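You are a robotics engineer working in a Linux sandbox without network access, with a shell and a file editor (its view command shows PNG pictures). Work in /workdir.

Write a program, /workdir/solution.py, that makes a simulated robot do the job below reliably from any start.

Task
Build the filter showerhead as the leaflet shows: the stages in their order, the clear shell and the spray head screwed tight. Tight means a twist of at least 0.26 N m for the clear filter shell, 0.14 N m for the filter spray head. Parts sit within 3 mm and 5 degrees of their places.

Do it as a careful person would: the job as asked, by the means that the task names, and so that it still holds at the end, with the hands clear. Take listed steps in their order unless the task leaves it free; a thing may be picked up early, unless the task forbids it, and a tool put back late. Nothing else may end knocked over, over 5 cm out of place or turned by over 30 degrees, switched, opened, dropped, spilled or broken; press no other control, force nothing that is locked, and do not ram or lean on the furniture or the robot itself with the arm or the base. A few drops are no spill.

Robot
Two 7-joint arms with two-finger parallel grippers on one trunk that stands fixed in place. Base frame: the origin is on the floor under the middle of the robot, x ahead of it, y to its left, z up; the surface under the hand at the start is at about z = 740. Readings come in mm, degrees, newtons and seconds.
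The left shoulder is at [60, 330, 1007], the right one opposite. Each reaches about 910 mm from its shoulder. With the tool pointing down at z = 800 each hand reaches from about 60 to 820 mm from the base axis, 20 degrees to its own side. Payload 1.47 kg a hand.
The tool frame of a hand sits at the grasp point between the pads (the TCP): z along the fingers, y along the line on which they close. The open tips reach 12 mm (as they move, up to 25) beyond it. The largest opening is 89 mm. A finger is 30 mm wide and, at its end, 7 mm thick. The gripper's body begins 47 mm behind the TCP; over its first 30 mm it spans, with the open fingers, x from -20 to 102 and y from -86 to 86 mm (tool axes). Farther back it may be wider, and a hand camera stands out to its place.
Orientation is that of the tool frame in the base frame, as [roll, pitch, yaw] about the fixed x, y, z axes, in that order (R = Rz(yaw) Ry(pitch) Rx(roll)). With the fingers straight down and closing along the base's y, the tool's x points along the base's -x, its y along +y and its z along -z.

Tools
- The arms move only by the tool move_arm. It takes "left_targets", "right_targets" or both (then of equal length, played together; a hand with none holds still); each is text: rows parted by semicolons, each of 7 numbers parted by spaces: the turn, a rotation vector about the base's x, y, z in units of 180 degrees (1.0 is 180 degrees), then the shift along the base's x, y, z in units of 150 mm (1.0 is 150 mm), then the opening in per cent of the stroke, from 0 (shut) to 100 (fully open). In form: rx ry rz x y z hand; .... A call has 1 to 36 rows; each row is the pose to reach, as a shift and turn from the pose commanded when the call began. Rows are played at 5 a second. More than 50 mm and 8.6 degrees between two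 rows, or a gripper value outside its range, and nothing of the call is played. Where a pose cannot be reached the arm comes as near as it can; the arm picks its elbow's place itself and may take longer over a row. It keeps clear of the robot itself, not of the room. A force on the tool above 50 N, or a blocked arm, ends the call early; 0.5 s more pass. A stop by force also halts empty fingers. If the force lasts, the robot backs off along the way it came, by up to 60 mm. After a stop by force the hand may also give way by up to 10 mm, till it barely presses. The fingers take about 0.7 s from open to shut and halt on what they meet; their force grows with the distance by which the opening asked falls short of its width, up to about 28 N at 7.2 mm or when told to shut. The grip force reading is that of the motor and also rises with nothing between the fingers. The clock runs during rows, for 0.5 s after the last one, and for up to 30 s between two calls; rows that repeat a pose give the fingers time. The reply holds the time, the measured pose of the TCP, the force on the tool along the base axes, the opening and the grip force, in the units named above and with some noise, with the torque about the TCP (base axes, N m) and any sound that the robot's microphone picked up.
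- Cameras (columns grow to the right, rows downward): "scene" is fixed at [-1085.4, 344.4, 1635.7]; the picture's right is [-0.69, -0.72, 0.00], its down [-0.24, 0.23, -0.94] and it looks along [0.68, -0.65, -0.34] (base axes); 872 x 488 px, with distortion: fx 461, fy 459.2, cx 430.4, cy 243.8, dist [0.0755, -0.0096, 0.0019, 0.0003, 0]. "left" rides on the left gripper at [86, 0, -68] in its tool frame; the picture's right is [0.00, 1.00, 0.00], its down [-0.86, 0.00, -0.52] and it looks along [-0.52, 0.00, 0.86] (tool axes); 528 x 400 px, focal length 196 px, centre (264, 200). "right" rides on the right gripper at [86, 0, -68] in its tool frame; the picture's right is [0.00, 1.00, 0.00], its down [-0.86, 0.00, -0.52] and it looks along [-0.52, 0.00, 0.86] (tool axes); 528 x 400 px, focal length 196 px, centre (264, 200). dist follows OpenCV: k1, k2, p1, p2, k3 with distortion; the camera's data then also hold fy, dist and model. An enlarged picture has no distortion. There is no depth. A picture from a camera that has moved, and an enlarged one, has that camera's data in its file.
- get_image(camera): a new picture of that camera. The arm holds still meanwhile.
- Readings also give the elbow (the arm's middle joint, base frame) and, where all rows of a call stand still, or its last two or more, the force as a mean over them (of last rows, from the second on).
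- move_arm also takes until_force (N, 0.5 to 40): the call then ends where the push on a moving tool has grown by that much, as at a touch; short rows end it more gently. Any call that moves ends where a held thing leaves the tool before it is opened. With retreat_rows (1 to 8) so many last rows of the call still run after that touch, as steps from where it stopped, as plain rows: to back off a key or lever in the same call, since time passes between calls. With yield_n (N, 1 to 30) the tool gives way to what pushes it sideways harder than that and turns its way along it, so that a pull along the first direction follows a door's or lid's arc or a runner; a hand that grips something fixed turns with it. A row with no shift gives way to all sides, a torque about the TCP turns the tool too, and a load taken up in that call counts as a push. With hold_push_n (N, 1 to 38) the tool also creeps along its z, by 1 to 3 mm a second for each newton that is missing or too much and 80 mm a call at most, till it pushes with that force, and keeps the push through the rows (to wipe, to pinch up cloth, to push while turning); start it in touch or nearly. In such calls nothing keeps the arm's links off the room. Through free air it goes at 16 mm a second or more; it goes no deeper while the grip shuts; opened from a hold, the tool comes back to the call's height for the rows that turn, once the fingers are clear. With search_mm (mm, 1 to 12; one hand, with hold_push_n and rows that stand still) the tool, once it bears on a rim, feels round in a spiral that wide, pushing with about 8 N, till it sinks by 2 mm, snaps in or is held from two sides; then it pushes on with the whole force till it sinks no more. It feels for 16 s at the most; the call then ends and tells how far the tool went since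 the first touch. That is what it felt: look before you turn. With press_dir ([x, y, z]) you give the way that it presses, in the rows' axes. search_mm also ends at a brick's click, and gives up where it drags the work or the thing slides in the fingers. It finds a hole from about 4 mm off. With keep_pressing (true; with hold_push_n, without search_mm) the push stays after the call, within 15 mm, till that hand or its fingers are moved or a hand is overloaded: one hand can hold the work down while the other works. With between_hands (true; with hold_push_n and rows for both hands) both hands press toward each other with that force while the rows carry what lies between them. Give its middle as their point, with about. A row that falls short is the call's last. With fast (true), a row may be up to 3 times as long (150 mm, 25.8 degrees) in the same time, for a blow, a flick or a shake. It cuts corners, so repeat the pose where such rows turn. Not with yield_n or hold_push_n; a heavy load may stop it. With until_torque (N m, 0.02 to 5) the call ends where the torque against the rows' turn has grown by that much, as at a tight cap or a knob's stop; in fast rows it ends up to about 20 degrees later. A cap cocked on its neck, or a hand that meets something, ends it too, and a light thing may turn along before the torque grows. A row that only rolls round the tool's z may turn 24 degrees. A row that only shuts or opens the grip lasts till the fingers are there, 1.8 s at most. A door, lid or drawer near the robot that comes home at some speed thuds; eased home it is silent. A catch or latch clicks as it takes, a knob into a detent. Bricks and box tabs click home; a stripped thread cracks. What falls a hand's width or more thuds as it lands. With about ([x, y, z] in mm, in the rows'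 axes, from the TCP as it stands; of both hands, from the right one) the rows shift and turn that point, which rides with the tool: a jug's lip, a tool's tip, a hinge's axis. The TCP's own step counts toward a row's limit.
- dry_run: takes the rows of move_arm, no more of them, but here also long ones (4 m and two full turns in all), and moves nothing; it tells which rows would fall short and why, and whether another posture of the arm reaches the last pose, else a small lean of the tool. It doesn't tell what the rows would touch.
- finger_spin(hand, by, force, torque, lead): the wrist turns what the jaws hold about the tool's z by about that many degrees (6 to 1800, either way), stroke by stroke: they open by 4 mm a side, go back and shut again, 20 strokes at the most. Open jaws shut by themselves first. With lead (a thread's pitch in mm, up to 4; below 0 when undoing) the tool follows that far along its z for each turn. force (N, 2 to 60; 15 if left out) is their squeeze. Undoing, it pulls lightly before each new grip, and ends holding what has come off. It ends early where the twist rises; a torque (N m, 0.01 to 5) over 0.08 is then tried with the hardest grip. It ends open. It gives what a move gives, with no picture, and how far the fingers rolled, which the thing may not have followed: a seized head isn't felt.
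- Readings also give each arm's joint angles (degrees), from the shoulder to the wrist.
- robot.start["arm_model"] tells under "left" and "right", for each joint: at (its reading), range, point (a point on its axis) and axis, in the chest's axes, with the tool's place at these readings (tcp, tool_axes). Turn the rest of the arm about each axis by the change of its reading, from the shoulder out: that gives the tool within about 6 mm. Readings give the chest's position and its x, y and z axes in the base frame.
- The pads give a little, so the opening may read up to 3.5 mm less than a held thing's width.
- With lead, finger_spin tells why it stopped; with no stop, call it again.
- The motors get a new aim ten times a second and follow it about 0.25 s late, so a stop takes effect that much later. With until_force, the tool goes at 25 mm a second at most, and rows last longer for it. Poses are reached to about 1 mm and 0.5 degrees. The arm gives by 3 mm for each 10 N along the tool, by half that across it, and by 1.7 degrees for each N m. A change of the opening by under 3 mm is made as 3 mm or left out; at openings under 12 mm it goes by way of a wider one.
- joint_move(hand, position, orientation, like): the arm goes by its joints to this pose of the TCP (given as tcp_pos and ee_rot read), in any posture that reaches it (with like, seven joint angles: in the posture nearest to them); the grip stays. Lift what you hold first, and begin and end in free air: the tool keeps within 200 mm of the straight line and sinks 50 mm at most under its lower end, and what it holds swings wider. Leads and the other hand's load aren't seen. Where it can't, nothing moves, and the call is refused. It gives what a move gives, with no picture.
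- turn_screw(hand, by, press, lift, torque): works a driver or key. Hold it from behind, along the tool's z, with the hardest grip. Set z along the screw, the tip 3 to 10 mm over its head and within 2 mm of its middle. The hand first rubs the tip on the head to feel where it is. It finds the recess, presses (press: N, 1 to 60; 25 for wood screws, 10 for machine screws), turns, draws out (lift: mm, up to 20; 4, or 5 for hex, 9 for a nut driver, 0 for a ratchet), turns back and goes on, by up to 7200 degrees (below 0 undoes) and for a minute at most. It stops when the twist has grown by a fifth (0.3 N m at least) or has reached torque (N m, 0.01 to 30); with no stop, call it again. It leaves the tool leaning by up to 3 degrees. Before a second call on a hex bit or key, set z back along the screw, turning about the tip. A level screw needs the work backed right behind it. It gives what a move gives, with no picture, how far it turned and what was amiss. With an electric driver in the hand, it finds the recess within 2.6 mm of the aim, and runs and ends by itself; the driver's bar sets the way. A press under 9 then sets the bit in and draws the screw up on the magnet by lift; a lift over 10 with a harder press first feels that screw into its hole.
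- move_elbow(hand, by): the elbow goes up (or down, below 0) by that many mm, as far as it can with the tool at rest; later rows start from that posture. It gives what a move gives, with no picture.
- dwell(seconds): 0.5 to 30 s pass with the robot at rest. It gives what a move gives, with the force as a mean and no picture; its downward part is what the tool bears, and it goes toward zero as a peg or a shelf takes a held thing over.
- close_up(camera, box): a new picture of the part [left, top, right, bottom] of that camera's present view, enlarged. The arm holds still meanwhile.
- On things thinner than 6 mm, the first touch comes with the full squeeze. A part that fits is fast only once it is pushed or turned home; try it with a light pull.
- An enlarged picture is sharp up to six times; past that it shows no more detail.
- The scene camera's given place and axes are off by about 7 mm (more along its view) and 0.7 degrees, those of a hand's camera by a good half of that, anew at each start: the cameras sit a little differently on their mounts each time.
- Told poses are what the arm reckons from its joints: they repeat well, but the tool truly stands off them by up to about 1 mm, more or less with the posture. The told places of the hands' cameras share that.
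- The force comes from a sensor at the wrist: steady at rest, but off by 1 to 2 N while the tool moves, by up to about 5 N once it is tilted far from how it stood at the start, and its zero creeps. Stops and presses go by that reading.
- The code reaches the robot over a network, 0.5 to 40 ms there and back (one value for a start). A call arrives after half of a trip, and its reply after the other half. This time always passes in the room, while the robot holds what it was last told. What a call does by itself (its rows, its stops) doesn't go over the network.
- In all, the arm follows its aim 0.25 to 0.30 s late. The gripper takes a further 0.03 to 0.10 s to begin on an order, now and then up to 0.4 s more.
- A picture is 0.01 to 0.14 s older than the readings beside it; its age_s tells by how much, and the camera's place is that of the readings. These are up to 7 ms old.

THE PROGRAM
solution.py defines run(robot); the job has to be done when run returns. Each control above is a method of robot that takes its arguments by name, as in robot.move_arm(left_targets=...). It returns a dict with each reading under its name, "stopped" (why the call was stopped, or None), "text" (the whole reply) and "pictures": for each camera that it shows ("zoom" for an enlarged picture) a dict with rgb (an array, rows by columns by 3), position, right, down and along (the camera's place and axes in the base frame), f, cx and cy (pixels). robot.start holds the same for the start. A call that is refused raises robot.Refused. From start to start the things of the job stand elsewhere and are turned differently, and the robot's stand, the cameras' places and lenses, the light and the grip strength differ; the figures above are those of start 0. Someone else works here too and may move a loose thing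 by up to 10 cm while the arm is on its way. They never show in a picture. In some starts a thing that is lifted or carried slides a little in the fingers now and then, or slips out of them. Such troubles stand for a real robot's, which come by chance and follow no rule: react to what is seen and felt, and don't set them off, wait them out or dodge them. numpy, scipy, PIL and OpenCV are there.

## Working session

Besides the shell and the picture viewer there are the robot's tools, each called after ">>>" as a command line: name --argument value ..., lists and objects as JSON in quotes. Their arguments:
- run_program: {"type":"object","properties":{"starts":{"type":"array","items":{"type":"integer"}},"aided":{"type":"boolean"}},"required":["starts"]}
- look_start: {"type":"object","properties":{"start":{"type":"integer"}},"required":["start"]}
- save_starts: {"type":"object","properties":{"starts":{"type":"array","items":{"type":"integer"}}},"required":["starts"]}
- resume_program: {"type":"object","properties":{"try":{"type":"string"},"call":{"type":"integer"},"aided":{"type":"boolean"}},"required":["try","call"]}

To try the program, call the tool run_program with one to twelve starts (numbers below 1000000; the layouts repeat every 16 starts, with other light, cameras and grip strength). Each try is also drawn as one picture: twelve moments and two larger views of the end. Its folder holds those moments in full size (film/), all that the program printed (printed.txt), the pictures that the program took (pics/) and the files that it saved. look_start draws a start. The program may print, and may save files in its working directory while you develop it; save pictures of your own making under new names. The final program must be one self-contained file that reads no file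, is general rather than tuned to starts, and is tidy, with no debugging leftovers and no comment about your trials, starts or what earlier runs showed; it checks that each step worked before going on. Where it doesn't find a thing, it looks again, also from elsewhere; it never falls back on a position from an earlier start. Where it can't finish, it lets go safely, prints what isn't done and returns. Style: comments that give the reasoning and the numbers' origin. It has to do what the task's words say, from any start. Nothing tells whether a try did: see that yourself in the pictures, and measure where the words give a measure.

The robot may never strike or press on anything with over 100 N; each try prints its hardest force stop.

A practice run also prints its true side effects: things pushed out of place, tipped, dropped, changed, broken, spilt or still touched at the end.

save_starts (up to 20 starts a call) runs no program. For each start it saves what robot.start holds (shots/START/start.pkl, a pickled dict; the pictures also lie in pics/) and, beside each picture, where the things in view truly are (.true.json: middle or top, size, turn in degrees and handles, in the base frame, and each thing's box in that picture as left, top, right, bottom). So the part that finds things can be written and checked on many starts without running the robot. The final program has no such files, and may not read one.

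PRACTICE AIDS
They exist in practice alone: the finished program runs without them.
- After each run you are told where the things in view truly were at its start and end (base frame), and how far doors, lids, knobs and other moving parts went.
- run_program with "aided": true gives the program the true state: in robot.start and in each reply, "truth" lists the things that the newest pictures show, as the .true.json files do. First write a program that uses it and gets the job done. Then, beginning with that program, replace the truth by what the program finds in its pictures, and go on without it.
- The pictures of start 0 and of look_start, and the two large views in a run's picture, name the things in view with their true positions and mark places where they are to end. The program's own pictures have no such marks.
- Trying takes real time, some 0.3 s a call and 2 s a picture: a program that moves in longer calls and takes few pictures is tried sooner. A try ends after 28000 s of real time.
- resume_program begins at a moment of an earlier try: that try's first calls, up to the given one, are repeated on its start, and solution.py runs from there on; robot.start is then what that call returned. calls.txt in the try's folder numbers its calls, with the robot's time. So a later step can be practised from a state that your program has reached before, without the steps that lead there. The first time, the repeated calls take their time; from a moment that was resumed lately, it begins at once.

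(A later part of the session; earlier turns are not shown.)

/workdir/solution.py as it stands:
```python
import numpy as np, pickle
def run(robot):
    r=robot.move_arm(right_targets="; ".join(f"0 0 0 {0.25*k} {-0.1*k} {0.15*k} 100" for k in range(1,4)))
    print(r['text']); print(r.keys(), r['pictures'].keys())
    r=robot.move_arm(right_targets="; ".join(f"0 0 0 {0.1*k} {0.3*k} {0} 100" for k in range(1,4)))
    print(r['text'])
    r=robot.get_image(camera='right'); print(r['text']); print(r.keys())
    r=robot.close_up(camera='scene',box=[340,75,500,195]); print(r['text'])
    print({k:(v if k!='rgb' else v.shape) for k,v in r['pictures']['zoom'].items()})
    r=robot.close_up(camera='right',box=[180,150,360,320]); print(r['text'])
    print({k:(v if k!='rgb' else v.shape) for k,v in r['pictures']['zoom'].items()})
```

View /workdir/runs/003_start1/film.png

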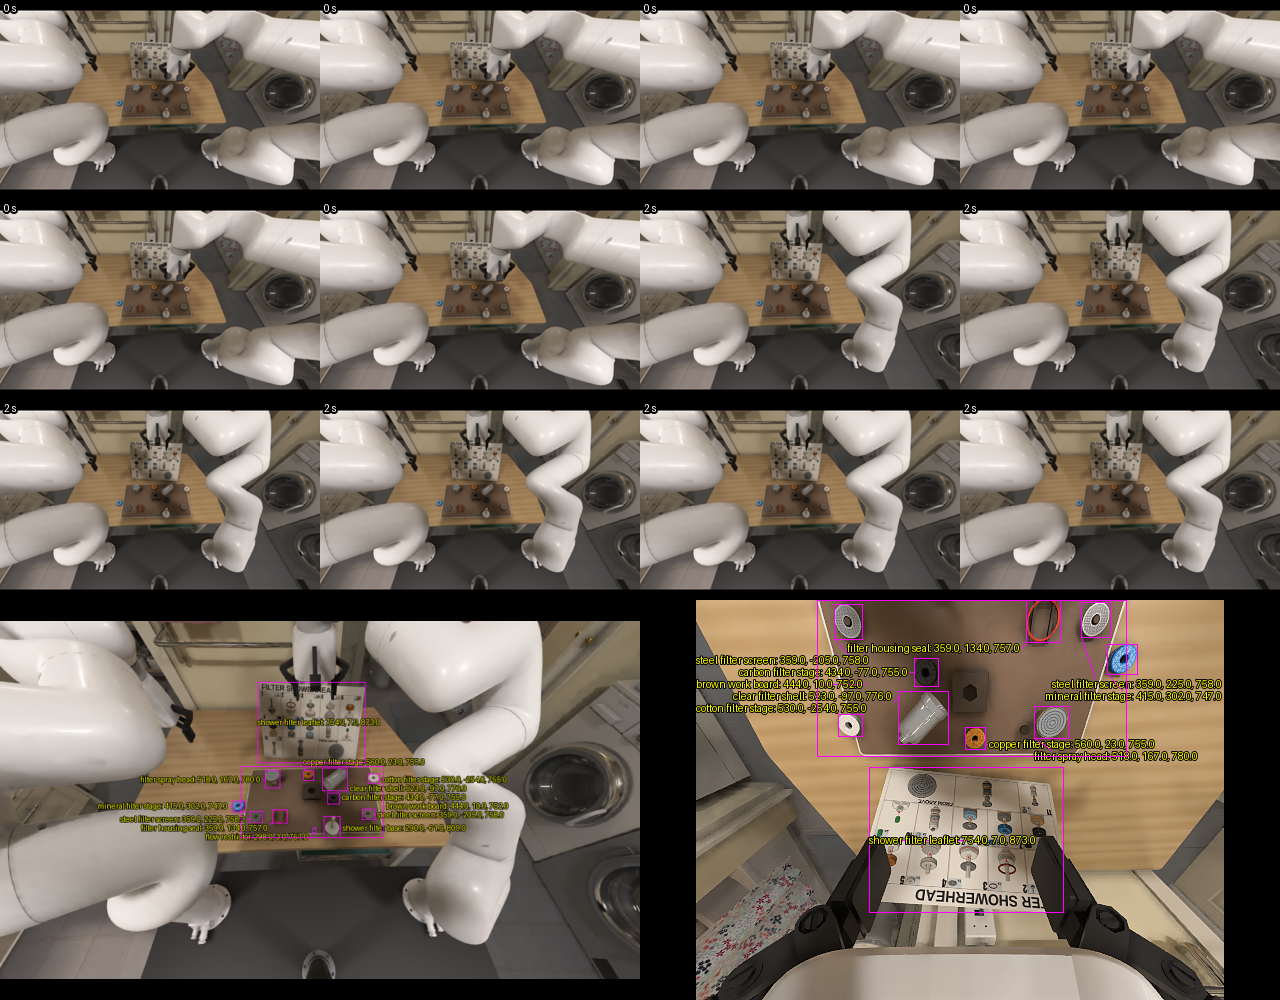

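```bash
cd /workdir; cat > dev/lib0.py <<'E'
import numpy as np, pickle, cv2
from scipy.spatial.transform import Rotation as Rot
def Rz(d): return Rot.from_euler('z',d,degrees=True).as_matrix()
def Ry(d): return Rot.from_euler('y',d,degrees=True).as_matrix()
def Rx(d): return Rot.from_euler('x',d,degrees=True).as_matrix()
DOWN=np.diag([-1.,1,-1])
def tool(yaw=0,lean=0):
    # lean>0: fingers swing forward (away from the camera side)
    return Rz(yaw)@Ry(-lean)@DOWN
class Arm:
    def __init__(s,robot,side):
        s.robot,s.side=robot,side; s.r=robot.start; s.sync(); s.grip=min(100,s.opening/0.89)
        if s.r[side+'_gripper_force']>5: s.grip=0
    def sync(s): s.p,s.R=s.pos,s.rot
    @property
    def pos(s): return np.array(s.r[s.side+'_tcp_pos'],float)
    @property
    def rot(s): return Rot.from_euler('xyz',s.r[s.side+'_ee_rot'],degrees=True).as_matrix()
    @property
    def opening(s): return s.r[s.side+'_opening']
    @property
    def force(s): return np.array(s.r[s.side+'_wrist_force'])
    def rows(s,p,R,grip,step,hold,astep=8.0):
        rv=Rot.from_matrix(R@s.R.T).as_rotvec(degrees=True); d=p-s.p
        n=int(max(1,np.ceil(np.linalg.norm(d)/step),np.ceil(np.linalg.norm(rv)/astep)))
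        fr=[k/n for k in range(1,n+1)]+[1]*hold
        return "; ".join(" ".join(f"{v:.5f}" for v in [*(rv*f/180),*(d*f/150),grip]) for f in fr)
    def go(s,p=None,R=None,mm=None,step=40,hold=0,tag='',**kw):
        p=s.p if p is None else np.array(p,float); R=s.R if R is None else R
        if mm is not None: s.grip=min(100,mm/0.89)
        s.r=s.robot.move_arm(**{s.side+'_targets':s.rows(p,R,s.grip,step,hold)},**kw)
        s.p,s.R=p,R
        s.show(tag)
        if s.r['stopped'] or kw or np.linalg.norm(s.pos-p)>3: s.sync()
        return s.r
    def show(s,tag=''):
        r=s.r;h=s.side
        extra=[l for l in r['text'].split('\n') if not l.startswith(('left_','right_','chest','time_s','head pan'))]
        print(tag,h,'t',r['time_s'],'cmd',np.round(s.p,1),'at',r[h+'_tcp_pos'],r[h+'_ee_rot'],'F',r[h+'_wrist_force'],'T',r[h+'_wrist_torque'],'op',r[h+'_opening'],r[h+'_gripper_force'],'J',r[h+'_joint angles'],'STOP' if r['stopped'] else '',r['stopped'] or '',extra)
    def look(s):
        r=s.robot.get_image(camera=s.side); s.truth=r.get('truth'); return r['pictures'][s.side]
    def zoom(s,pic,P,half):
        u,v=proj(pic,P)
        w=half;h=half*400/528
        u=np.clip(u,w,528-w);v=np.clip(v,h,400-h)
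        r=s.robot.close_up(camera=s.side,box=[int(u-w),int(v-h),int(u+w),int(v+h)]); s.truth=r.get('truth')
        return r['pictures']['zoom']
def proj(pic,P):
    d=np.asarray(P,float)-pic['position']; z=d@pic['along']
    return np.stack([pic['cx']+pic['f']*(d@pic['right'])/z,pic['cy']+pic['f']*(d@pic['down'])/z],-1)
CAM=np.array([86,0,-68.]);ALONG=np.array([-0.5162,0,0.8565])
def view_pose(P,dist,R):
    return np.asarray(P,float)-R@(CAM+ALONG*dist)
E
cat dev/lib0.py > solution.py; cat >> solution.py <<'E'
def run(robot):
    print(robot.start['truth'])
    a=Arm(robot,'right')
    a.go([500,-20,1050],tool(0,0))
    a.go([560,0,980],tool(0,25),hold=1)
    pic=a.look()
    print(a.truth)
    for P in ([754,7,873],):
        a.zoom(pic,P,160)
    for dy in (80,-80):
        for P in ([775,7+dy,930],[754,7+dy,865],[735,7+dy,800]):
            a.zoom(pic,P,75)
    a.go([400,-100,1050],tool(0,0))
    for P,yaw,lean,d in (([523,-97,776],0,0,210),([523,-97,776],45,20,210),([460,10,764],30,0,200),([290,-61,809],60,25,230),([298,3,757],30,0,190),([359,-205,758],30,10,190),([530,-254,755],0,10,190)):
        R=tool(yaw,lean)
        a.go([*a.p[:2],960]); q=view_pose(P,d,R); a.go([*q[:2],960],R); 
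        if P[0]==298: q[2]=900
        a.go(q,hold=1)
        pic=a.look(); a.zoom(pic,P,100 if P[2]>770 else 50)
    a.go([*a.p[:2],1000])
    a.go([350,-300,1050],tool(0,0))
    a=Arm(robot,'left')
    for P,yaw,lean,d in (([359,134,757],-45,10,190),([359,134,757],-90,25,190),([359,225,757],-90,25,190),([518,167,780],-60,25,220),([415,302,747],-40,20,190)):
        R=tool(yaw,lean)
        a.go([*a.p[:2],960]); q=view_pose(P,d,R); a.go([*q[:2],960],R); a.go(q,hold=1)
        pic=a.look(); a.zoom(pic,P,70 if P[2]>770 else 50)
    a.go([*a.p[:2],1000])
E
```

```text
(no output)
```

>>> run_program --starts '[1]' --aided true

```text
start 1: the program ran to its end; ended at 62 s after 74 calls; force stops 0; side effects: none; picture: runs/004_start1/film.png
truly, at the start (base frame, mm): shower filter base middle [290.0, -61.0, 809.0], turned -109.0 degrees; filter housing seal middle [359.0, 134.0, 757.0], turned -90.0 degrees; steel filter screen middle [359.0, 225.0, 758.0], turned -90.0 degrees; cotton filter stage middle [530.0, -254.0, 755.0], turned -17.0 degrees; copper filter stage middle [560.0, 23.0, 755.0], turned 51.0 degrees; carbon filter stage middle [434.0, -77.0, 755.0], turned 95.0 degrees; mineral filter stage middle [415.0, 302.0, 747.0], turned -29.0 degrees; steel filter screen middle [359.0, -205.0, 758.0], turned -90.0 degrees; flow restrictor middle [298.0, 3.0, 757.0], turned -118.0 degrees; clear filter shell middle [523.0, -97.0, 776.0], turned -48.0 degrees; filter spray head middle [518.0, 167.0, 780.0], turned 16.0 degrees; brown work board middle [444.0, 10.0, 752.0], turned -90.0 degrees
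truly, at the end (base frame, mm): shower filter base middle [290.0, -61.0, 809.0], turned -109.0 degrees; filter housing seal middle [359.0, 134.0, 757.0], turned -90.0 degrees; steel filter screen middle [359.0, 225.0, 758.0], turned -90.0 degrees; cotton filter stage middle [530.0, -254.0, 755.0], turned -17.0 degrees; copper filter stage middle [560.0, 23.0, 755.0], turned 51.0 degrees; carbon filter stage middle [434.0, -77.0, 755.0], turned 95.0 degrees; mineral filter stage middle [415.0, 302.0, 747.0], turned -29.0 degrees; steel filter screen middle [359.0, -205.0, 758.0], turned -90.0 degrees; flow restrictor middle [298.0, 3.0, 757.0], turned -118.0 degrees; clear filter shell middle [523.0, -97.0, 776.0], turned -48.0 degrees; filter spray head middle [518.0, 167.0, 780.0], turned 16.0 degrees; brown work board middle [444.0, 10.0, 752.0], turned -90.0 degrees
at [358.4, 185.0, 960.0] [-179.9, 25.1, 90.1] F [0.1, 0.4, 0.6] T [0.0, 0.02, -0.01] op 88.7 0.2 J [-25.6, -37.2, 31.1, 148.6, 46.2, 71.7, 72.0]   ["left joints allow a turn about the tool's z of: [340.0, -120.0]"]
 left t 50.5 cmd [359. 276. 960.] at [358.5, 276.1, 959.9] [-179.8, 25.3, 90.1] F [0.0, -0.1, 0.4] T [0.05, 0.01, 0.0] op 88.7 0.1 J [-31.5, -34.0, 20.7, 148.2, 37.1, 75.2, 61.8]   ["left joints allow a turn about the tool's z of: [330.0, -150.0]"]
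 left t 52.0 cmd [359.  276.  837.8] at [358.8, 276.1, 837.7] [-179.8, 25.1, 90.0] F [0.1, -0.1, -0.3] T [0.0, 0.02, 0.0] op 88.7 0.1 J [-29.4, -18.3, 26.0, 158.3, 44.7, 50.6, 52.3]   ["left joints allow a turn about the tool's z of: [230.0, -140.0]"]
 left t 53.4 cmd [359. 276. 960.] at [359.0, 276.2, 960.2] [-179.8, 25.1, 90.1] F [-0.4, 0.0, -0.1] T [0.01, -0.04, 0.02] op 88.7 0.1 J [-31.6, -34.0, 20.8, 148.1, 37.0, 75.1, 61.9]   ["left joints allow a turn about the tool's z of: [330.0, -150.0]"]
 left t 54.8 cmd [480.1 232.7 960. ] at [480.1, 232.4, 960.1] [-179.8, 25.2, 119.8] F [-0.2, 0.7, 0.2] T [-0.09, -0.02, 0.0] op 88.7 0.1 J [-36.5, -20.2, 38.3, 138.5, 44.4, 52.6, 94.9]   ["left joints allow a turn about the tool's z of: [280.0, -90.0]"]
 left t 56.1 cmd [480.1 232.7 877.5] at [480.3, 232.8, 878.1] [-179.9, 25.2, 120.2] F [-0.3, 0.3, 0.3] T [-0.02, -0.02, 0.01] op 88.7 0.1 J [-35.2, -8.9, 42.1, 144.5, 47.9, 35.9, 89.4]   ["left joints allow a turn about the tool's z of: [270.0, -100.0]"]
 left t 57.3 cmd [480.1 232.7 960. ] at [479.8, 232.6, 960.3] [-180.0, 25.2, 120.2] F [-0.3, 0.1, -0.1] T [-0.02, -0.04, 0.01] op 88.7 0.1 J [-37.0, -20.6, 38.8, 138.7, 44.8, 52.5, 95.1]   ["left joints allow a turn about the tool's z of: [280.0, -90.0]"]
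 left t 58.8 cmd [381.5 330.1 960. ] at [381.2, 329.5, 959.9] [179.9, 20.1, 140.0] F [-0.1, 0.3, 0.5] T [-0.01, 0.01, -0.01] op 88.7 0.1 J [-39.7, -45.7, 26.8, 155.5, 41.5, 62.0, 102.9]   ["left joints allow a turn about the tool's z of: [360.0, -90.0]"]
 left t 60.3 cmd [381.5 330.1 831.9] at [381.3, 330.3, 832.1] [-180.0, 20.1, 139.9] F [-0.4, 0.4, 0.4] T [-0.03, -0.03, 0.01] op 88.7 0.1 J [-36.9, -25.2, 36.6, 165.2, 58.1, 33.2, 89.5]   ["left joints allow a turn about the tool's z of: [350.0, -90.0]"]
 left t 61.9 cmd [ 381.5  330.1 1000. ] at [381.3, 329.8, 1000.2] [179.8, 20.1, 139.9] F [-0.4, 0.2, 0.7] T [0.01, -0.01, 0.0] op 88.7 0.0 J [-41.2, -47.5, 24.6, 150.1, 38.5, 69.0, 105.0]   ["left joints allow a turn about the tool's z of: [360.0, -90.0]"]
```

```bash
cd /workdir; ls runs/004_start1/pics/*.png | xargs -n1 basename | tr '\n' ' '; grep -o "{'name': 'shower filter leaflet[^}]*}" runs/004_start1/printed.txt; cat > dev/mo.py <<'E'
import sys,cv2,numpy as np,glob,os
# mo.py out cols [rot] files...
out=sys.argv[1];cols=int(sys.argv[2]);fs=sys.argv[3:]
rot=False;sc=1
while fs[0] in('rot',) or fs[0].startswith('x'):
    if fs[0]=='rot': rot=True
    else: sc=float(fs[0][1:])
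    fs=fs[1:]
ims=[]
for f in fs:
    im=cv2.imread(f)
    if rot: im=im[::-1,::-1].copy()
    if ims: im=cv2.resize(im,ims[0].shape[1::-1],interpolation=cv2.INTER_AREA if sc<1 else cv2.INTER_CUBIC)
    else: im=cv2.resize(im,None,fx=sc,fy=sc,interpolation=cv2.INTER_AREA if sc<1 else cv2.INTER_CUBIC)
    lab=os.path.basename(f)[:-4]
    if len({os.path.dirname(g) for g in fs})>1: lab=f.split('/')[1]+' '+lab
    cv2.putText(im,lab,(3,14),0,0.45,(0,255,0),1); ims.append(im)
while len(ims)%cols: ims.append(ims[0]*0)
cv2.imwrite(out,np.vstack([np.hstack(ims[r:r+cols]) for r in range(0,len(ims),cols)]))
E
Z=(runs/004_start1/pics/*zoom.png); python3 dev/mo.py dev/a.png 2 rot x1.5 ${Z[1]} ${Z[4]} ${Z[2]} ${Z[5]} ${Z[3]} ${Z[6]};  python3 dev/mo.py dev/b.png 3 rot ${Z[@]:7}
```

```text
000_left.png 000_right.png 000_scene.png 003_right.png 004_zoom.png 005_zoom.png 006_zoom.png 007_zoom.png 008_zoom.png 009_zoom.png 010_zoom.png 016_right.png 017_zoom.png 022_right.png 023_zoom.png 028_right.png 029_zoom.png 033_right.png 034_zoom.png 039_right.png 040_zoom.png 045_right.png 046_zoom.png 051_right.png 052_zoom.png 059_left.png 060_zoom.png 065_left.png 066_zoom.png 071_left.png 072_zoom.png 076_left.png 077_zoom.png 082_left.png 083_zoom.png {'name': 'shower filter leaflet', 'centre': [754.0, 7.0, 873.0], 'size': [420.0, 193.0, 265.0], 'yaw': -97.0, 'tilt': 0, 'foot_top_z': [740.0, 1005.0]}
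```

View /workdir/dev/a.png

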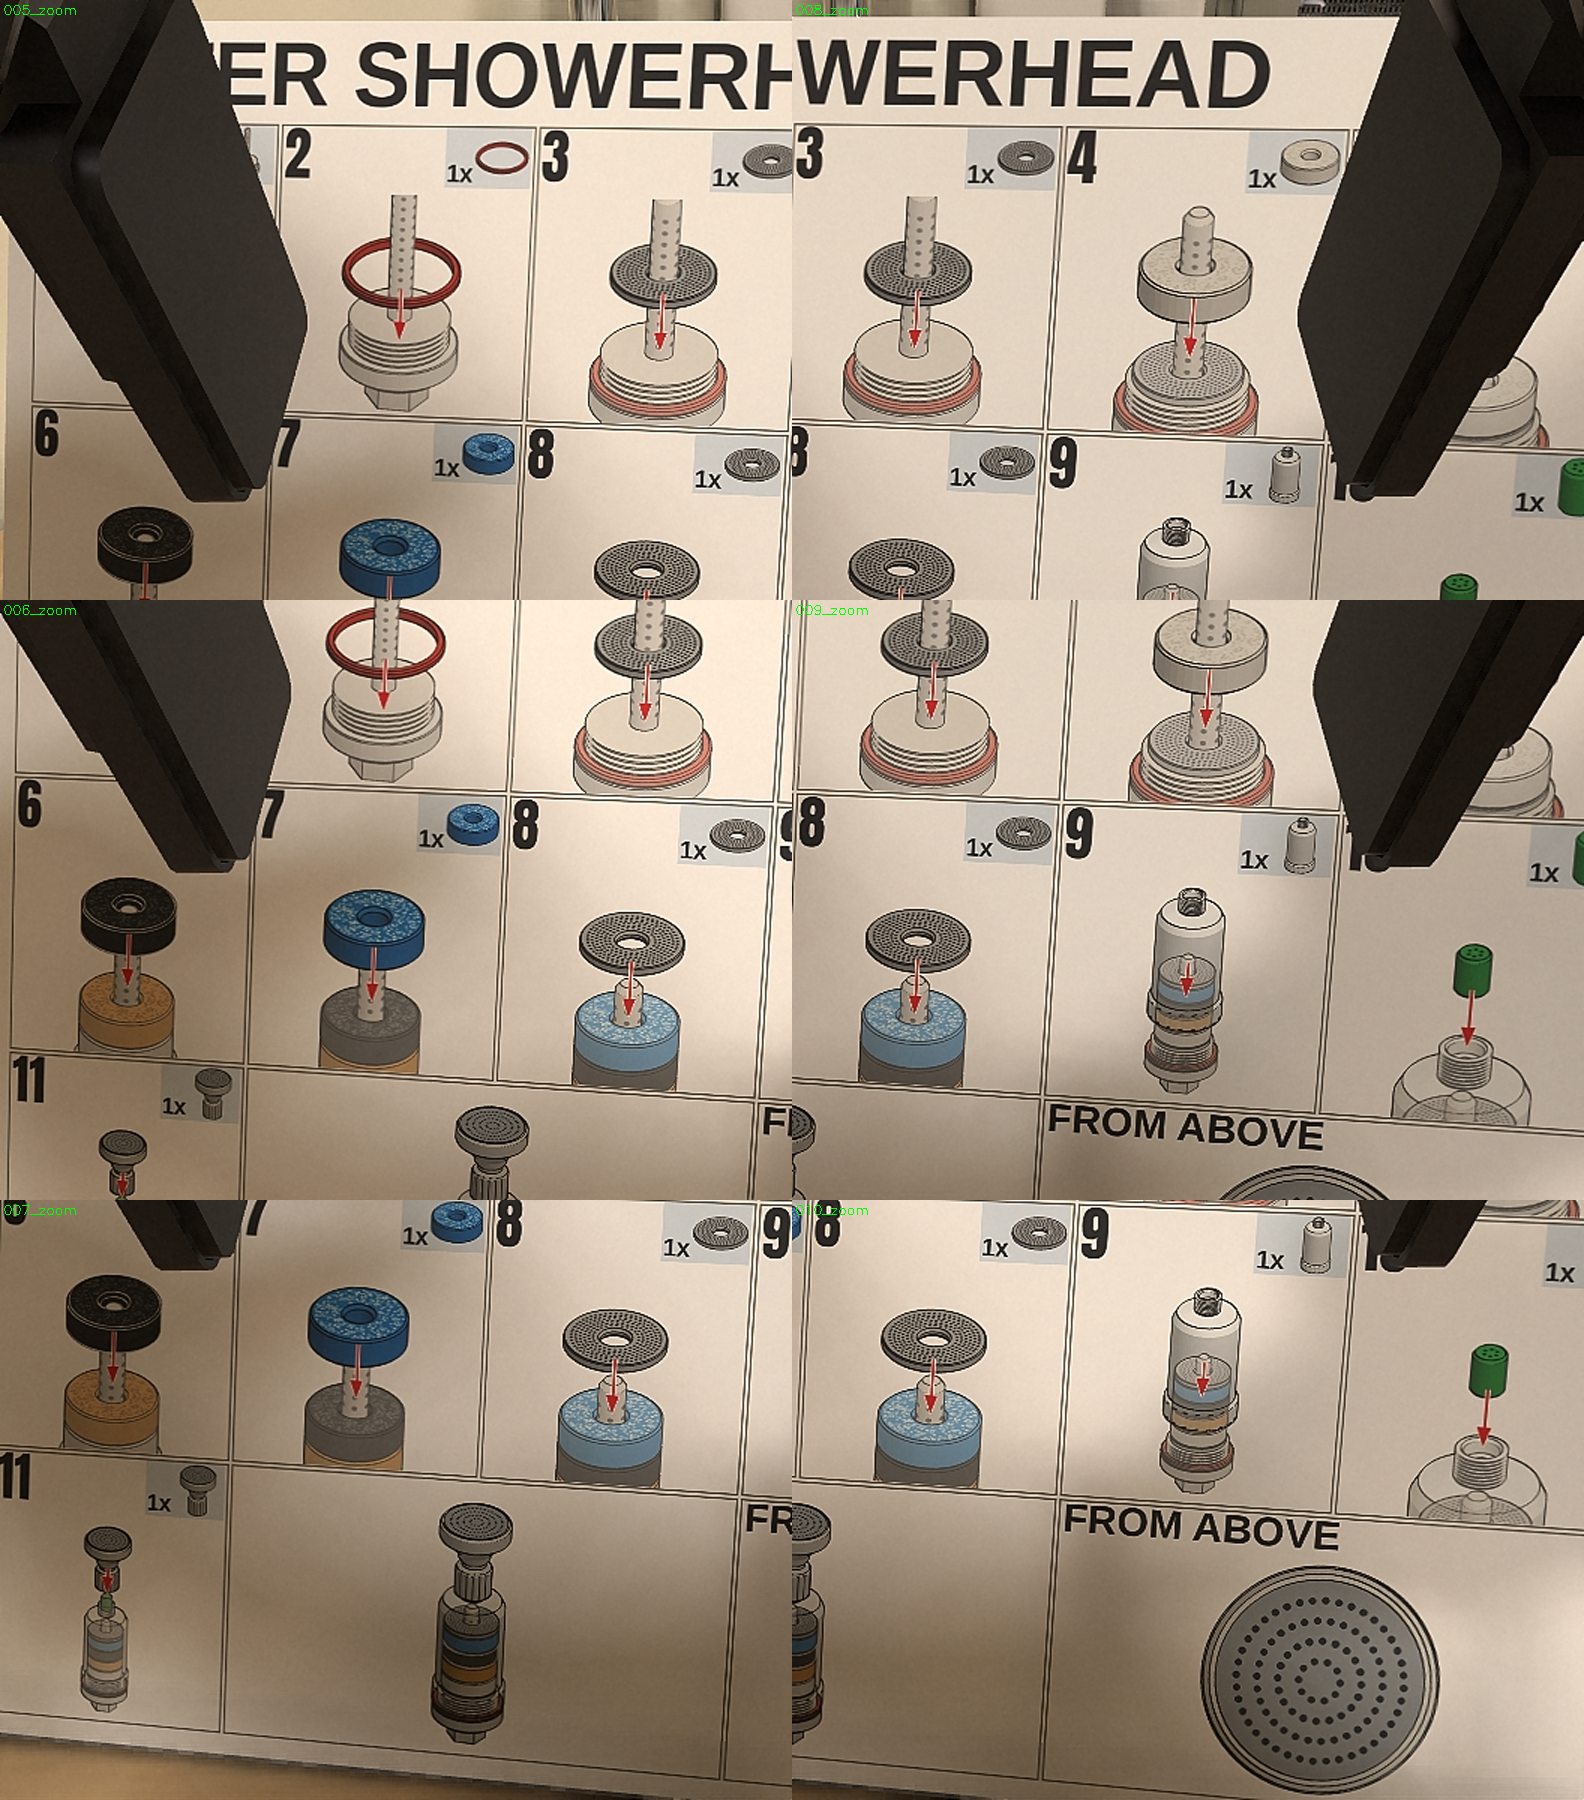

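View /workdir/dev/b.png

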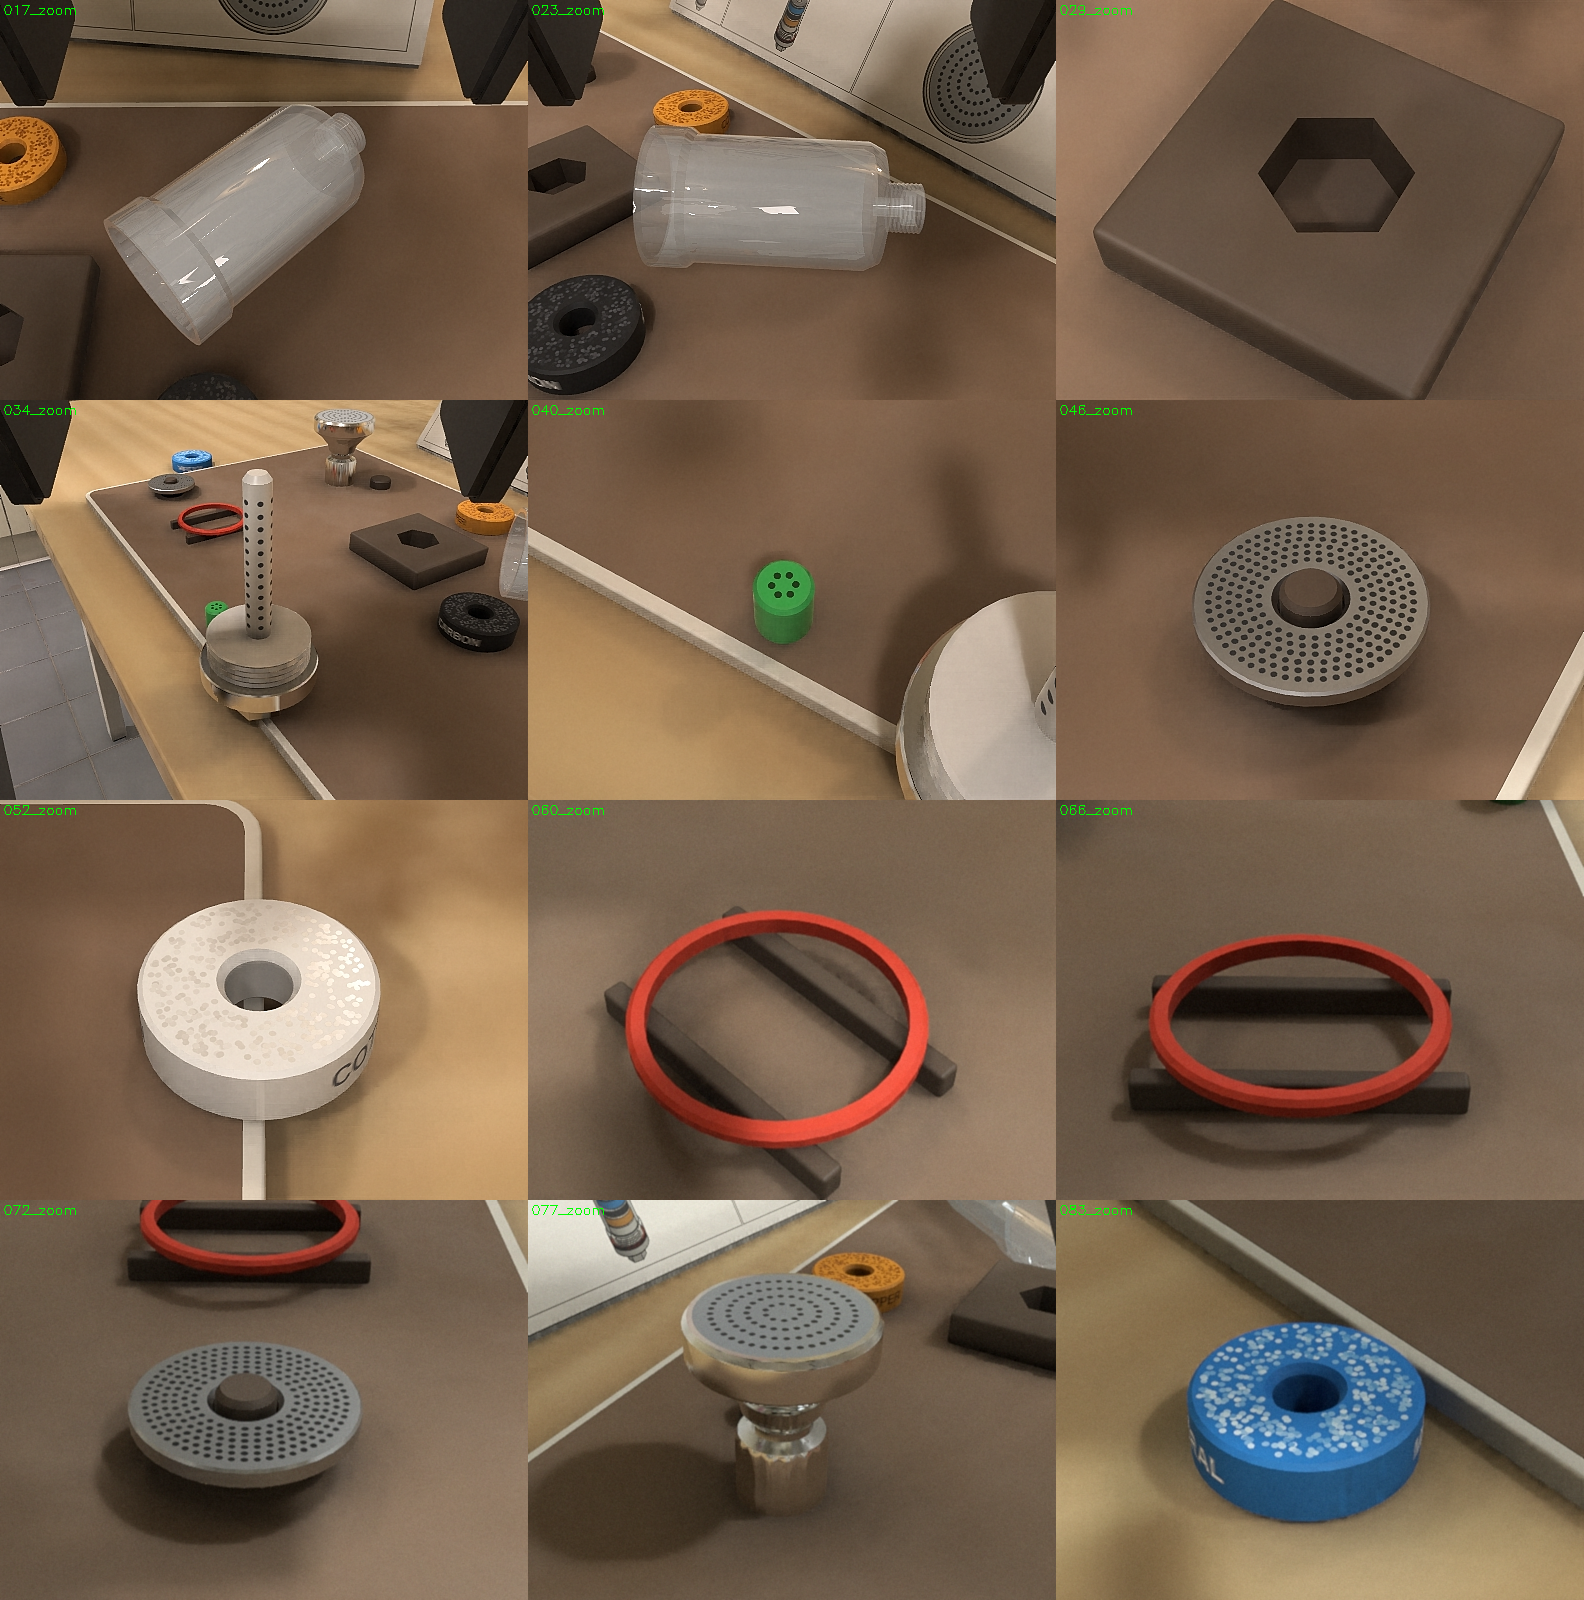

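```bash
cd /workdir; grep " right t" runs/004_start1/printed.txt | sed -e 's/F \[.*op/op/' -e 's/right joints allow a turn about the tool.s z of//' | cut -c1-220; ls -la --time-style=full-iso runs/004_start1/ runs/003_start1; cat runs/004_start1/pics/034_zoom.json; python3 -c "
import json,glob
for i in range(16):
    for cam in ('right','left','scene'):
        t=[t for t in json.load(open(f'shots/{i}/pics/000_{cam}.true.json'))['things'] if 'leaflet' in t['name']]
        if t: print(i,t[0]);break
"
```

```text
 right t 2.2 cmd [ 500.  -20. 1050.] at [499.8, -19.6, 1051.3] [-180.0, 0.0, 179.9] op 88.7 0.0 J [50.4, 12.4, -17.5, 88.3, 3.7, 79.9, -147.3]   [": [330.0, -30.0]"]
 right t 4.6 cmd [560.   0. 980.] at [559.4, 0.6, 980.4] [-179.8, 25.1, -179.8] op 88.7 0.0 J [54.9, 11.6, -18.6, 108.6, -17.2, 41.5, -131.8]   [": [350.0, -40.0]"]
 right t 6.4 cmd [ 400. -100. 1050.] at [399.6, -99.6, 1050.0] [179.8, 0.2, 180.0] op 88.7 0.0 J [56.3, -14.5, -19.5, 117.5, -5.0, 76.0, -141.5]   [": [320.0, -40.0]"]
 right t 7.6 cmd [ 400. -100.  960.] at [400.1, -100.0, 960.2] [180.0, 0.0, 179.9] op 88.7 0.1 J [55.3, -11.4, -20.1, 129.6, -4.4, 61.2, -142.2]   [": [320.0, -30.0]"]
 right t 8.9 cmd [500.6 -97.  960. ] at [501.1, -97.0, 959.9] [179.9, 0.0, 180.0] op 88.7 0.0 J [51.0, 6.4, -24.2, 111.1, 3.0, 63.0, -154.4]   [": [330.0, -20.0]"]
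 right t 10.0 cmd [500.6 -97.  887.9] at [500.4, -97.1, 887.7] [180.0, 0.0, 180.0] op 88.7 0.0 J [49.6, 11.3, -22.7, 117.7, 5.6, 51.9, -156.1]   [": [360.0, -20.0]"]
 right t 11.2 cmd [500.6 -97.  960. ] at [500.6, -96.9, 960.6] [179.9, 0.1, 180.0] op 88.7 0.0 J [49.2, 6.2, -22.2, 111.2, 2.7, 62.9, -154.1]   [": [330.0, -20.0]"]
 right t 13.3 cmd [ 481.1 -138.9  960. ] at [480.7, -137.8, 960.0] [180.0, 20.0, -135.0] op 88.7 0.2 J [94.5, -34.3, -67.4, 135.8, -37.2, 43.9, -175.2]   [": [360.0, -20.0]"]
 right t 14.7 cmd [ 481.1 -138.9  873.5] at [480.9, -138.9, 873.7] [180.0, 20.0, -135.0] op 88.7 0.0 J [108.1, -37.1, -87.3, 140.1, -54.7, 34.1, -165.1]   [": [360.0, -20.0]"]
 right t 16.0 cmd [ 481.1 -138.9  960. ] at [481.1, -138.4, 960.8] [-179.9, 20.0, -135.0] op 88.7 0.1 J [99.4, -41.6, -69.9, 134.7, -46.0, 49.0, -169.3]   [": [360.0, -20.0]"]
 right t 17.5 cmd [445.1   1.4 960. ] at [444.7, 1.7, 960.0] [-179.9, 0.0, -150.1] op 88.7 0.0 J [153.3, -26.0, -102.0, 107.6, -27.5, 69.1, -149.4]   [": [330.0, -40.0]"]
 right t 18.9 cmd [445.1   1.4 867.3] at [444.8, 1.6, 866.9] [-179.9, 0.1, -150.0] op 88.7 0.0 J [160.2, -32.0, -112.2, 114.8, -35.8, 57.5, -144.3]   [": [330.0, -40.0]"]
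 right t 20.0 cmd [445.1   1.4 960. ] at [444.4, 1.7, 960.2] [-179.9, 0.1, -150.0] op 88.7 0.1 J [153.3, -25.5, -102.2, 107.8, -27.0, 68.7, -149.7]   [": [330.0, -40.0]"]
 right t 21.8 cmd [ 247.9 -133.9  960. ] at [248.3, -133.9, 960.1] [-179.6, 25.1, -120.1] op 88.7 0.1 J [82.0, -80.3, -36.9, 169.4, -44.0, 64.8, -162.4]   [": [360.0, -30.0]"]
 right t 22.9 cmd [ 247.9 -133.9  912.1] at [247.8, -133.7, 912.2] [179.8, 25.0, -120.1] op 88.7 0.1 J [80.4, -81.5, -47.9, 175.2, -55.4, 60.8, -160.7]   [": [360.0, -20.0]"]
 right t 23.9 cmd [ 247.9 -133.9  960. ] at [247.3, -134.0, 960.4] [179.9, 25.0, -120.1] op 88.7 0.0 J [84.8, -82.7, -38.6, 169.0, -46.3, 67.5, -160.5]   [": [360.0, -30.0]"]
 right t 25.5 cmd [287.5  -3.  960. ] at [288.1, -2.5, 960.5] [-179.8, 0.1, -150.2] op 88.7 0.0 J [115.2, -23.2, -54.2, 130.9, -21.0, 64.8, -137.2]   [": [330.0, -70.0]"]
 right t 26.6 cmd [287.5  -3.  900. ] at [288.2, -3.1, 900.5] [-179.8, 0.3, -150.0] op 88.7 0.2 J [118.7, -18.1, -61.3, 137.3, -20.2, 53.2, -139.0]   [": [320.0, -60.0]"]
 right t 27.6 cmd [287.5  -3.  960. ] at [287.7, -2.5, 960.2] [-179.9, 0.3, -149.9] op 88.7 0.1 J [115.0, -23.6, -54.0, 131.3, -21.3, 64.5, -137.2]   [": [330.0, -70.0]"]
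 right t 29.5 cmd [ 334.5 -219.2  960. ] at [334.0, -218.6, 960.6] [179.9, 9.9, -149.8] op 88.7 0.0 J [79.3, -65.8, -45.1, 153.6, -45.5, 76.9, -148.5]   [": [360.0, -50.0]"]
 right t 30.9 cmd [ 334.5 -219.2  849.2] at [334.7, -219.6, 849.6] [-180.0, 9.8, -149.8] op 88.7 0.2 J [78.4, -59.3, -64.3, 164.0, -63.3, 59.0, -144.6]   [": [360.0, -30.0]"]
 right t 32.0 cmd [ 334.5 -219.2  960. ] at [334.2, -219.2, 960.1] [180.0, 10.1, -149.8] op 88.7 0.0 J [79.2, -65.9, -45.1, 153.7, -45.6, 76.8, -148.6]   [": [360.0, -50.0]"]
 right t 33.8 cmd [ 501.7 -254.   960. ] at [501.8, -253.8, 960.7] [-179.9, 10.1, 179.9] op 88.7 0.1 J [92.9, -40.3, -70.1, 128.6, -47.3, 65.1, -134.7]   [": [340.0, -50.0]"]
 right t 35.1 cmd [ 501.7 -254.   846.2] at [501.7, -253.6, 846.7] [-179.9, 10.1, -180.0] op 88.7 0.1 J [103.9, -37.9, -91.2, 136.0, -58.5, 48.2, -128.3]   [": [340.0, -50.0]"]
 right t 36.5 cmd [ 501.7 -254.  1000. ] at [501.2, -253.7, 1000.8] [180.0, 10.2, -180.0] op 88.7 0.0 J [91.7, -40.6, -65.3, 124.4, -44.3, 70.7, -136.3]   [": [340.0, -50.0]"]
 right t 38.9 cmd [ 350. -300. 1050.] at [350.2, -299.9, 1050.0] [-180.0, 0.1, -180.0] op 88.7 0.1 J [73.1, -57.6, -40.7, 133.0, -33.7, 95.9, -135.6]   [": [360.0, -90.0]"]
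runs/003_start1:
total 940
drwxr-xr-x 4 agent agent   4096 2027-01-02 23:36:45.953420121 +0000 .
drwxr-xr-x 5 agent agent   4096 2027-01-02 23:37:33.841417971 +0000 ..
-rw-r--r-- 1 agent agent     86 1970-01-01 00:00:00.000000000 +0000 calls.txt
drwxr-xr-x 2 agent agent   4096 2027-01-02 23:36:45.933420122 +0000 film
-rw-r--r-- 1 agent agent 932659 1970-01-01 00:00:00.000000000 +0000 film.png
drwxr-xr-x 2 agent agent   4096 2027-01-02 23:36:40.474602222 +0000 pics
-rw-r--r-- 1 agent agent   2741 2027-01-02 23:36:40.497420366 +0000 printed.txt
-rw-r--r-- 1 agent agent    727 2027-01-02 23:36:36.385830614 +0000 solution.py

runs/004_start1/:
total 1524
drwxr-xr-x 4 agent agent    4096 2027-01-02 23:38:47.785414650 +0000 .
drwxr-xr-x 5 agent agent    4096 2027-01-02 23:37:33.841417971 +0000 ..
-rw-r--r-- 1 agent agent    1397 1970-01-01 00:00:00.000000000 +0000 calls.txt
drwxr-xr-x 2 agent agent    4096 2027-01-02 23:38:47.769414651 +0000 film
-rw-r--r-- 1 agent agent 1512186 1970-01-01 00:00:00.000000000 +0000 film.png
drwxr-xr-x 2 agent agent    4096 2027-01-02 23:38:39.978618003 +0000 pics
-rw-r--r-- 1 agent agent   14495 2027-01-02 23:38:41.263690231 +0000 printed.txt
-rw-r--r-- 1 agent agent    4118 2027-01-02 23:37:33.852060929 +0000 solution.py
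{"position": [193.5, -225.8, 936.9], "right": [-0.8662, 0.4997, 0.0023], "down": [0.28, 0.4817, 0.8304], "along": [0.4138, 0.7199, -0.5572], "f": 518.2, "cx": 269.3, "cy": 201.3, "age_s": 0.087}5 {'name': 'shower filter leaflet', 'centre': [732.0, -96.0, 873.0], 'size': [420.0, 193.0, 265.0], 'yaw': -92.0, 'tilt': 0, 'foot_top_z': [740.0, 1005.0], 'box': [169, 220, 387, 351]}
6 {'name': 'shower filter leaflet', 'centre': [749.0, -10.0, 873.0], 'size': [420.0, 193.0, 265.0], 'yaw': -93.0, 'tilt': 0, 'foot_top_z': [740.0, 1005.0], 'box': [185, 237, 381, 380]}
8 {'name': 'shower filter leaflet', 'centre': [719.0, -95.0, 873.0], 'size': [420.0, 193.0, 265.0], 'yaw': -98.0, 'tilt': 0, 'foot_top_z': [740.0, 1005.0], 'box': [137, 214, 338, 363]}
13 {'name': 'shower filter leaflet', 'centre': [682.0, -2.0, 873.0], 'size': [420.0, 193.0, 265.0], 'yaw': -92.0, 'tilt': 0, 'foot_top_z': [740.0, 1005.0], 'box': [119, 166, 438, 366]}
15 {'name': 'shower filter leaflet', 'centre': [695.0, 13.0, 873.0], 'size': [420.0, 193.0, 265.0], 'yaw': -84.0, 'tilt': 0, 'foot_top_z': [740.0, 1005.0], 'box': [172, 176, 381, 332]}
```

```bash
cd /workdir; cat dev/lib0.py > solution.py; cat >> solution.py <<'E'
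def run(robot):
    a=Arm(robot,'right'); b=Arm(robot,'left')
    S=np.array([450,-20,1000.])
    Rb=tool(-90,59)
    b.go(view_pose(S+[0,0,-20],240,Rb),Rb,hold=1)
    a.go(S,tool(-90),hold=1)
    pic=b.look()
    b.zoom(pic,S+[0,0,40],130)
    for mm in (89,70,58,45,30,14,0):
        a.go(mm=mm,hold=2); b.zoom(pic,S+[0,0,0],55); a.look()
    a.go(S,tool(0),mm=45,hold=1)
    pic=b.look(); b.zoom(pic,S+[-30,0,60],130); b.zoom(pic,S,44)
    for P,z,yaw,mm in (([290,-61,809],788,-45,80),([298,3,757],780,-60,30),([518,167,780],818,0,80)):
        if P[1]>100: b.go(b.p+[0,230,100])
        a.go([*P[:2],1000],tool(yaw),mm=mm); a.go([*P[:2],z+20]);a.go([*P[:2],z],step=10,hold=1); a.go(mm=0); a.go([*P[:2],1000])
        pic=a.look(); a.zoom(pic,a.p+[0,0,-20],90)
        a.go(S+[0,0,20],tool(0),hold=1)
        b.go(view_pose(S+[0,0,-20],240,Rb),Rb,hold=1)
        C=S+[0,0,20+P[2]-z]
        pic=b.look(); b.zoom(pic,C,80); b.zoom(pic,S+[0,0,-20 if P[1]>100 else 0],44); print(b.truth)
        a.go(S+[0,70,160],hold=1)
        pic=b.look(); b.zoom(pic,a.p+[0,0,748-z],50)
        if P[1]>100: b.go(b.p+[0,230,100])
        a.go([*P[:2],1000],tool(yaw)); a.go([*P[:2],z+10]); a.go([*P[:2],z],step=5); a.go(mm=mm); a.go([*P[:2],1000])
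    # shell
    P=[523,-97,776]
    a.go([*P[:2],1000],tool(-48),mm=89); a.go([*P[:2],800]); a.go([*P[:2],780],step=10); a.go(mm=0); a.go([*P[:2],1000])
    pic=a.look(); a.zoom(pic,a.p,160)
    a.go(S+[0,0,-16],tool(0),hold=1)
    b.go(view_pose(S+[0,0,-20],240,Rb),Rb,hold=1)
    pic=b.look(); b.zoom(pic,a.p,60); print(b.truth)
    a.go(S+[0,0,-16],tool(-90),hold=1)
    pic=b.look(); b.zoom(pic,a.p,50); print(b.truth)
    a.go([*P[:2],1000],tool(-48)); a.go([*P[:2],800]); a.go([*P[:2],780],step=10); a.go(mm=89); a.go([*P[:2],1000])
E
```

```text
(no output)
```

>>> run_program --starts '[1]' --aided true

```text
start 1: the program ran to its end; ended at 111 s after 110 calls; force stops 4, the hardest at 81 N; side effects: none; picture: runs/005_start1/film.png
truly, at the start (base frame, mm): shower filter base middle [290.0, -61.0, 809.0], turned -109.0 degrees; filter housing seal middle [359.0, 134.0, 757.0], turned -90.0 degrees; steel filter screen middle [359.0, 225.0, 758.0], turned -90.0 degrees; cotton filter stage middle [530.0, -254.0, 755.0], turned -17.0 degrees; copper filter stage middle [560.0, 23.0, 755.0], turned 51.0 degrees; carbon filter stage middle [434.0, -77.0, 755.0], turned 95.0 degrees; mineral filter stage middle [415.0, 302.0, 747.0], turned -29.0 degrees; steel filter screen middle [359.0, -205.0, 758.0], turned -90.0 degrees; flow restrictor middle [298.0, 3.0, 757.0], turned -118.0 degrees; clear filter shell middle [523.0, -97.0, 776.0], turned -48.0 degrees; filter spray head middle [518.0, 167.0, 780.0], turned 16.0 degrees; brown work board middle [444.0, 10.0, 752.0], turned -90.0 degrees
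truly, at the end (base frame, mm): shower filter base middle [292.0, -63.0, 809.0], turned -110.0 degrees; filter housing seal middle [359.0, 134.0, 757.0], turned -90.0 degrees; steel filter screen middle [359.0, 225.0, 758.0], turned -90.0 degrees; cotton filter stage middle [530.0, -254.0, 755.0], turned -17.0 degrees; copper filter stage middle [560.0, 23.0, 755.0], turned 51.0 degrees; carbon filter stage middle [434.0, -77.0, 755.0], turned 95.0 degrees; mineral filter stage middle [415.0, 302.0, 747.0], turned -29.0 degrees; steel filter screen middle [359.0, -205.0, 758.0], turned -90.0 degrees; flow restrictor middle [298.0, 4.0, 757.0], turned -118.0 degrees; clear filter shell middle [533.0, -88.0, 776.0], turned 41.0 degrees; filter spray head middle [518.0, 168.0, 780.0], turned 16.0 degrees; brown work board middle [444.0, 10.0, 752.0], turned -90.0 degrees; shower filter leaflet middle [754.0, 7.0, 873.0], turned -97.0 degrees
 'mineral filter stage', 'centre': [415.0, 302.0, 747.0], 'size': [45.0, 45.0, 14.0], 'yaw': -29.0, 'tilt': 0, 'foot_top_z': [740.0, 754.0]}, {'name': 'steel filter screen', 'centre': [359.0, -205.0, 758.0], 'size': [45.0, 45.0, 4.0], 'yaw': -90.0, 'tilt': 0, 'foot_top_z': [756.0, 760.0]}, {'name': 'flow restrictor', 'centre': [298.0, 4.0, 757.0], 'size': [14.0, 14.0, 18.0], 'yaw': -118.0, 'tilt': 0, 'foot_top_z': [748.0, 766.0]}, {'name': 'clear filter shell', 'centre': [451.0, -19.0, 979.0], 'size': [59.0, 59.0, 111.0], 'yaw': -3.0, 'tilt': 92, 'foot_top_z': [937.0, 1021.0]}, {'name': 'filter spray head', 'centre': [518.0, 168.0, 780.0], 'size': [58.0, 58.0, 65.0], 'yaw': 16.0, 'tilt': 0, 'foot_top_z': [748.0, 813.0]}, {'name': 'brown work board', 'centre': [444.0, 10.0, 752.0], 'size': [530.0, 320.0, 24.0], 'yaw': -90.0, 'tilt':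 0, 'foot_top_z': [740.0, 764.0]}, {'name': 'shower filter leaflet', 'centre': [754.0, 7.0, 873.0], 'size': [420.0, 193.0, 265.0], 'yaw': -97.0, 'tilt': 0, 'foot_top_z': [740.0, 1005.0]}]
 right t 105.5 cmd [ 523.  -97. 1000.] at [524.0, -95.6, 1000.0] [179.9, -0.2, 131.7] F [0.1, 0.0, -0.5] T [0.01, 0.02, 0.0] op 53.9 26.8 J [35.9, 8.6, -10.0, 101.3, 1.9, 70.3, -106.2]   ["right joints allow a turn about the tool's z of: [280.0, -70.0]", 'stops so far: 4, the hardest at 81 N']
 right t 107.0 cmd [523. -97. 800.] at [523.5, -95.9, 799.4] [179.8, -0.2, 132.2] F [0.1, 0.1, -0.2] T [-0.01, 0.02, 0.0] op 53.9 27.5 J [33.3, 22.9, -6.9, 116.9, 4.6, 40.3, -108.6]   ["right joints allow a turn about the tool's z of: [320.0, -110.0]", 'stops so far: 4, the hardest at 81 N']
 right t 108.0 cmd [523. -97. 780.] at [523.8, -95.7, 780.5] [179.8, -0.3, 132.2] F [-0.1, -0.2, 0.6] T [0.1, -0.01, -0.01] op 53.9 27.4 J [35.1, 25.4, -8.7, 117.0, 6.5, 37.9, -110.1]   ["right joints allow a turn about the tool's z of: [320.0, -110.0]", 'stops so far: 4, the hardest at 81 N']
 right t 109.0 cmd [523. -97. 780.] at [523.5, -95.9, 779.2] [179.8, -0.3, 132.2] F [-0.2, -0.2, 0.6] T [0.04, -0.01, 0.0] op 88.7 0.1 J [35.1, 25.5, -8.6, 117.0, 6.5, 37.8, -110.1]   ["right joints allow a turn about the tool's z of: [320.0, -110.0]", 'stops so far: 4, the hardest at 81 N']
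 right t 110.7 cmd [ 523.  -97. 1000.] at [522.9, -96.3, 999.9] [179.8, -0.3, 132.2] F [0.0, -0.1, 0.8] T [0.03, 0.0, -0.01] op 88.7 0.0 J [34.3, 8.2, -8.1, 101.7, 1.6, 70.1, -106.5]   ["right joints allow a turn about the tool's z of: [280.0, -70.0]", 'stops so far: 4, the hardest at 81 N']
```

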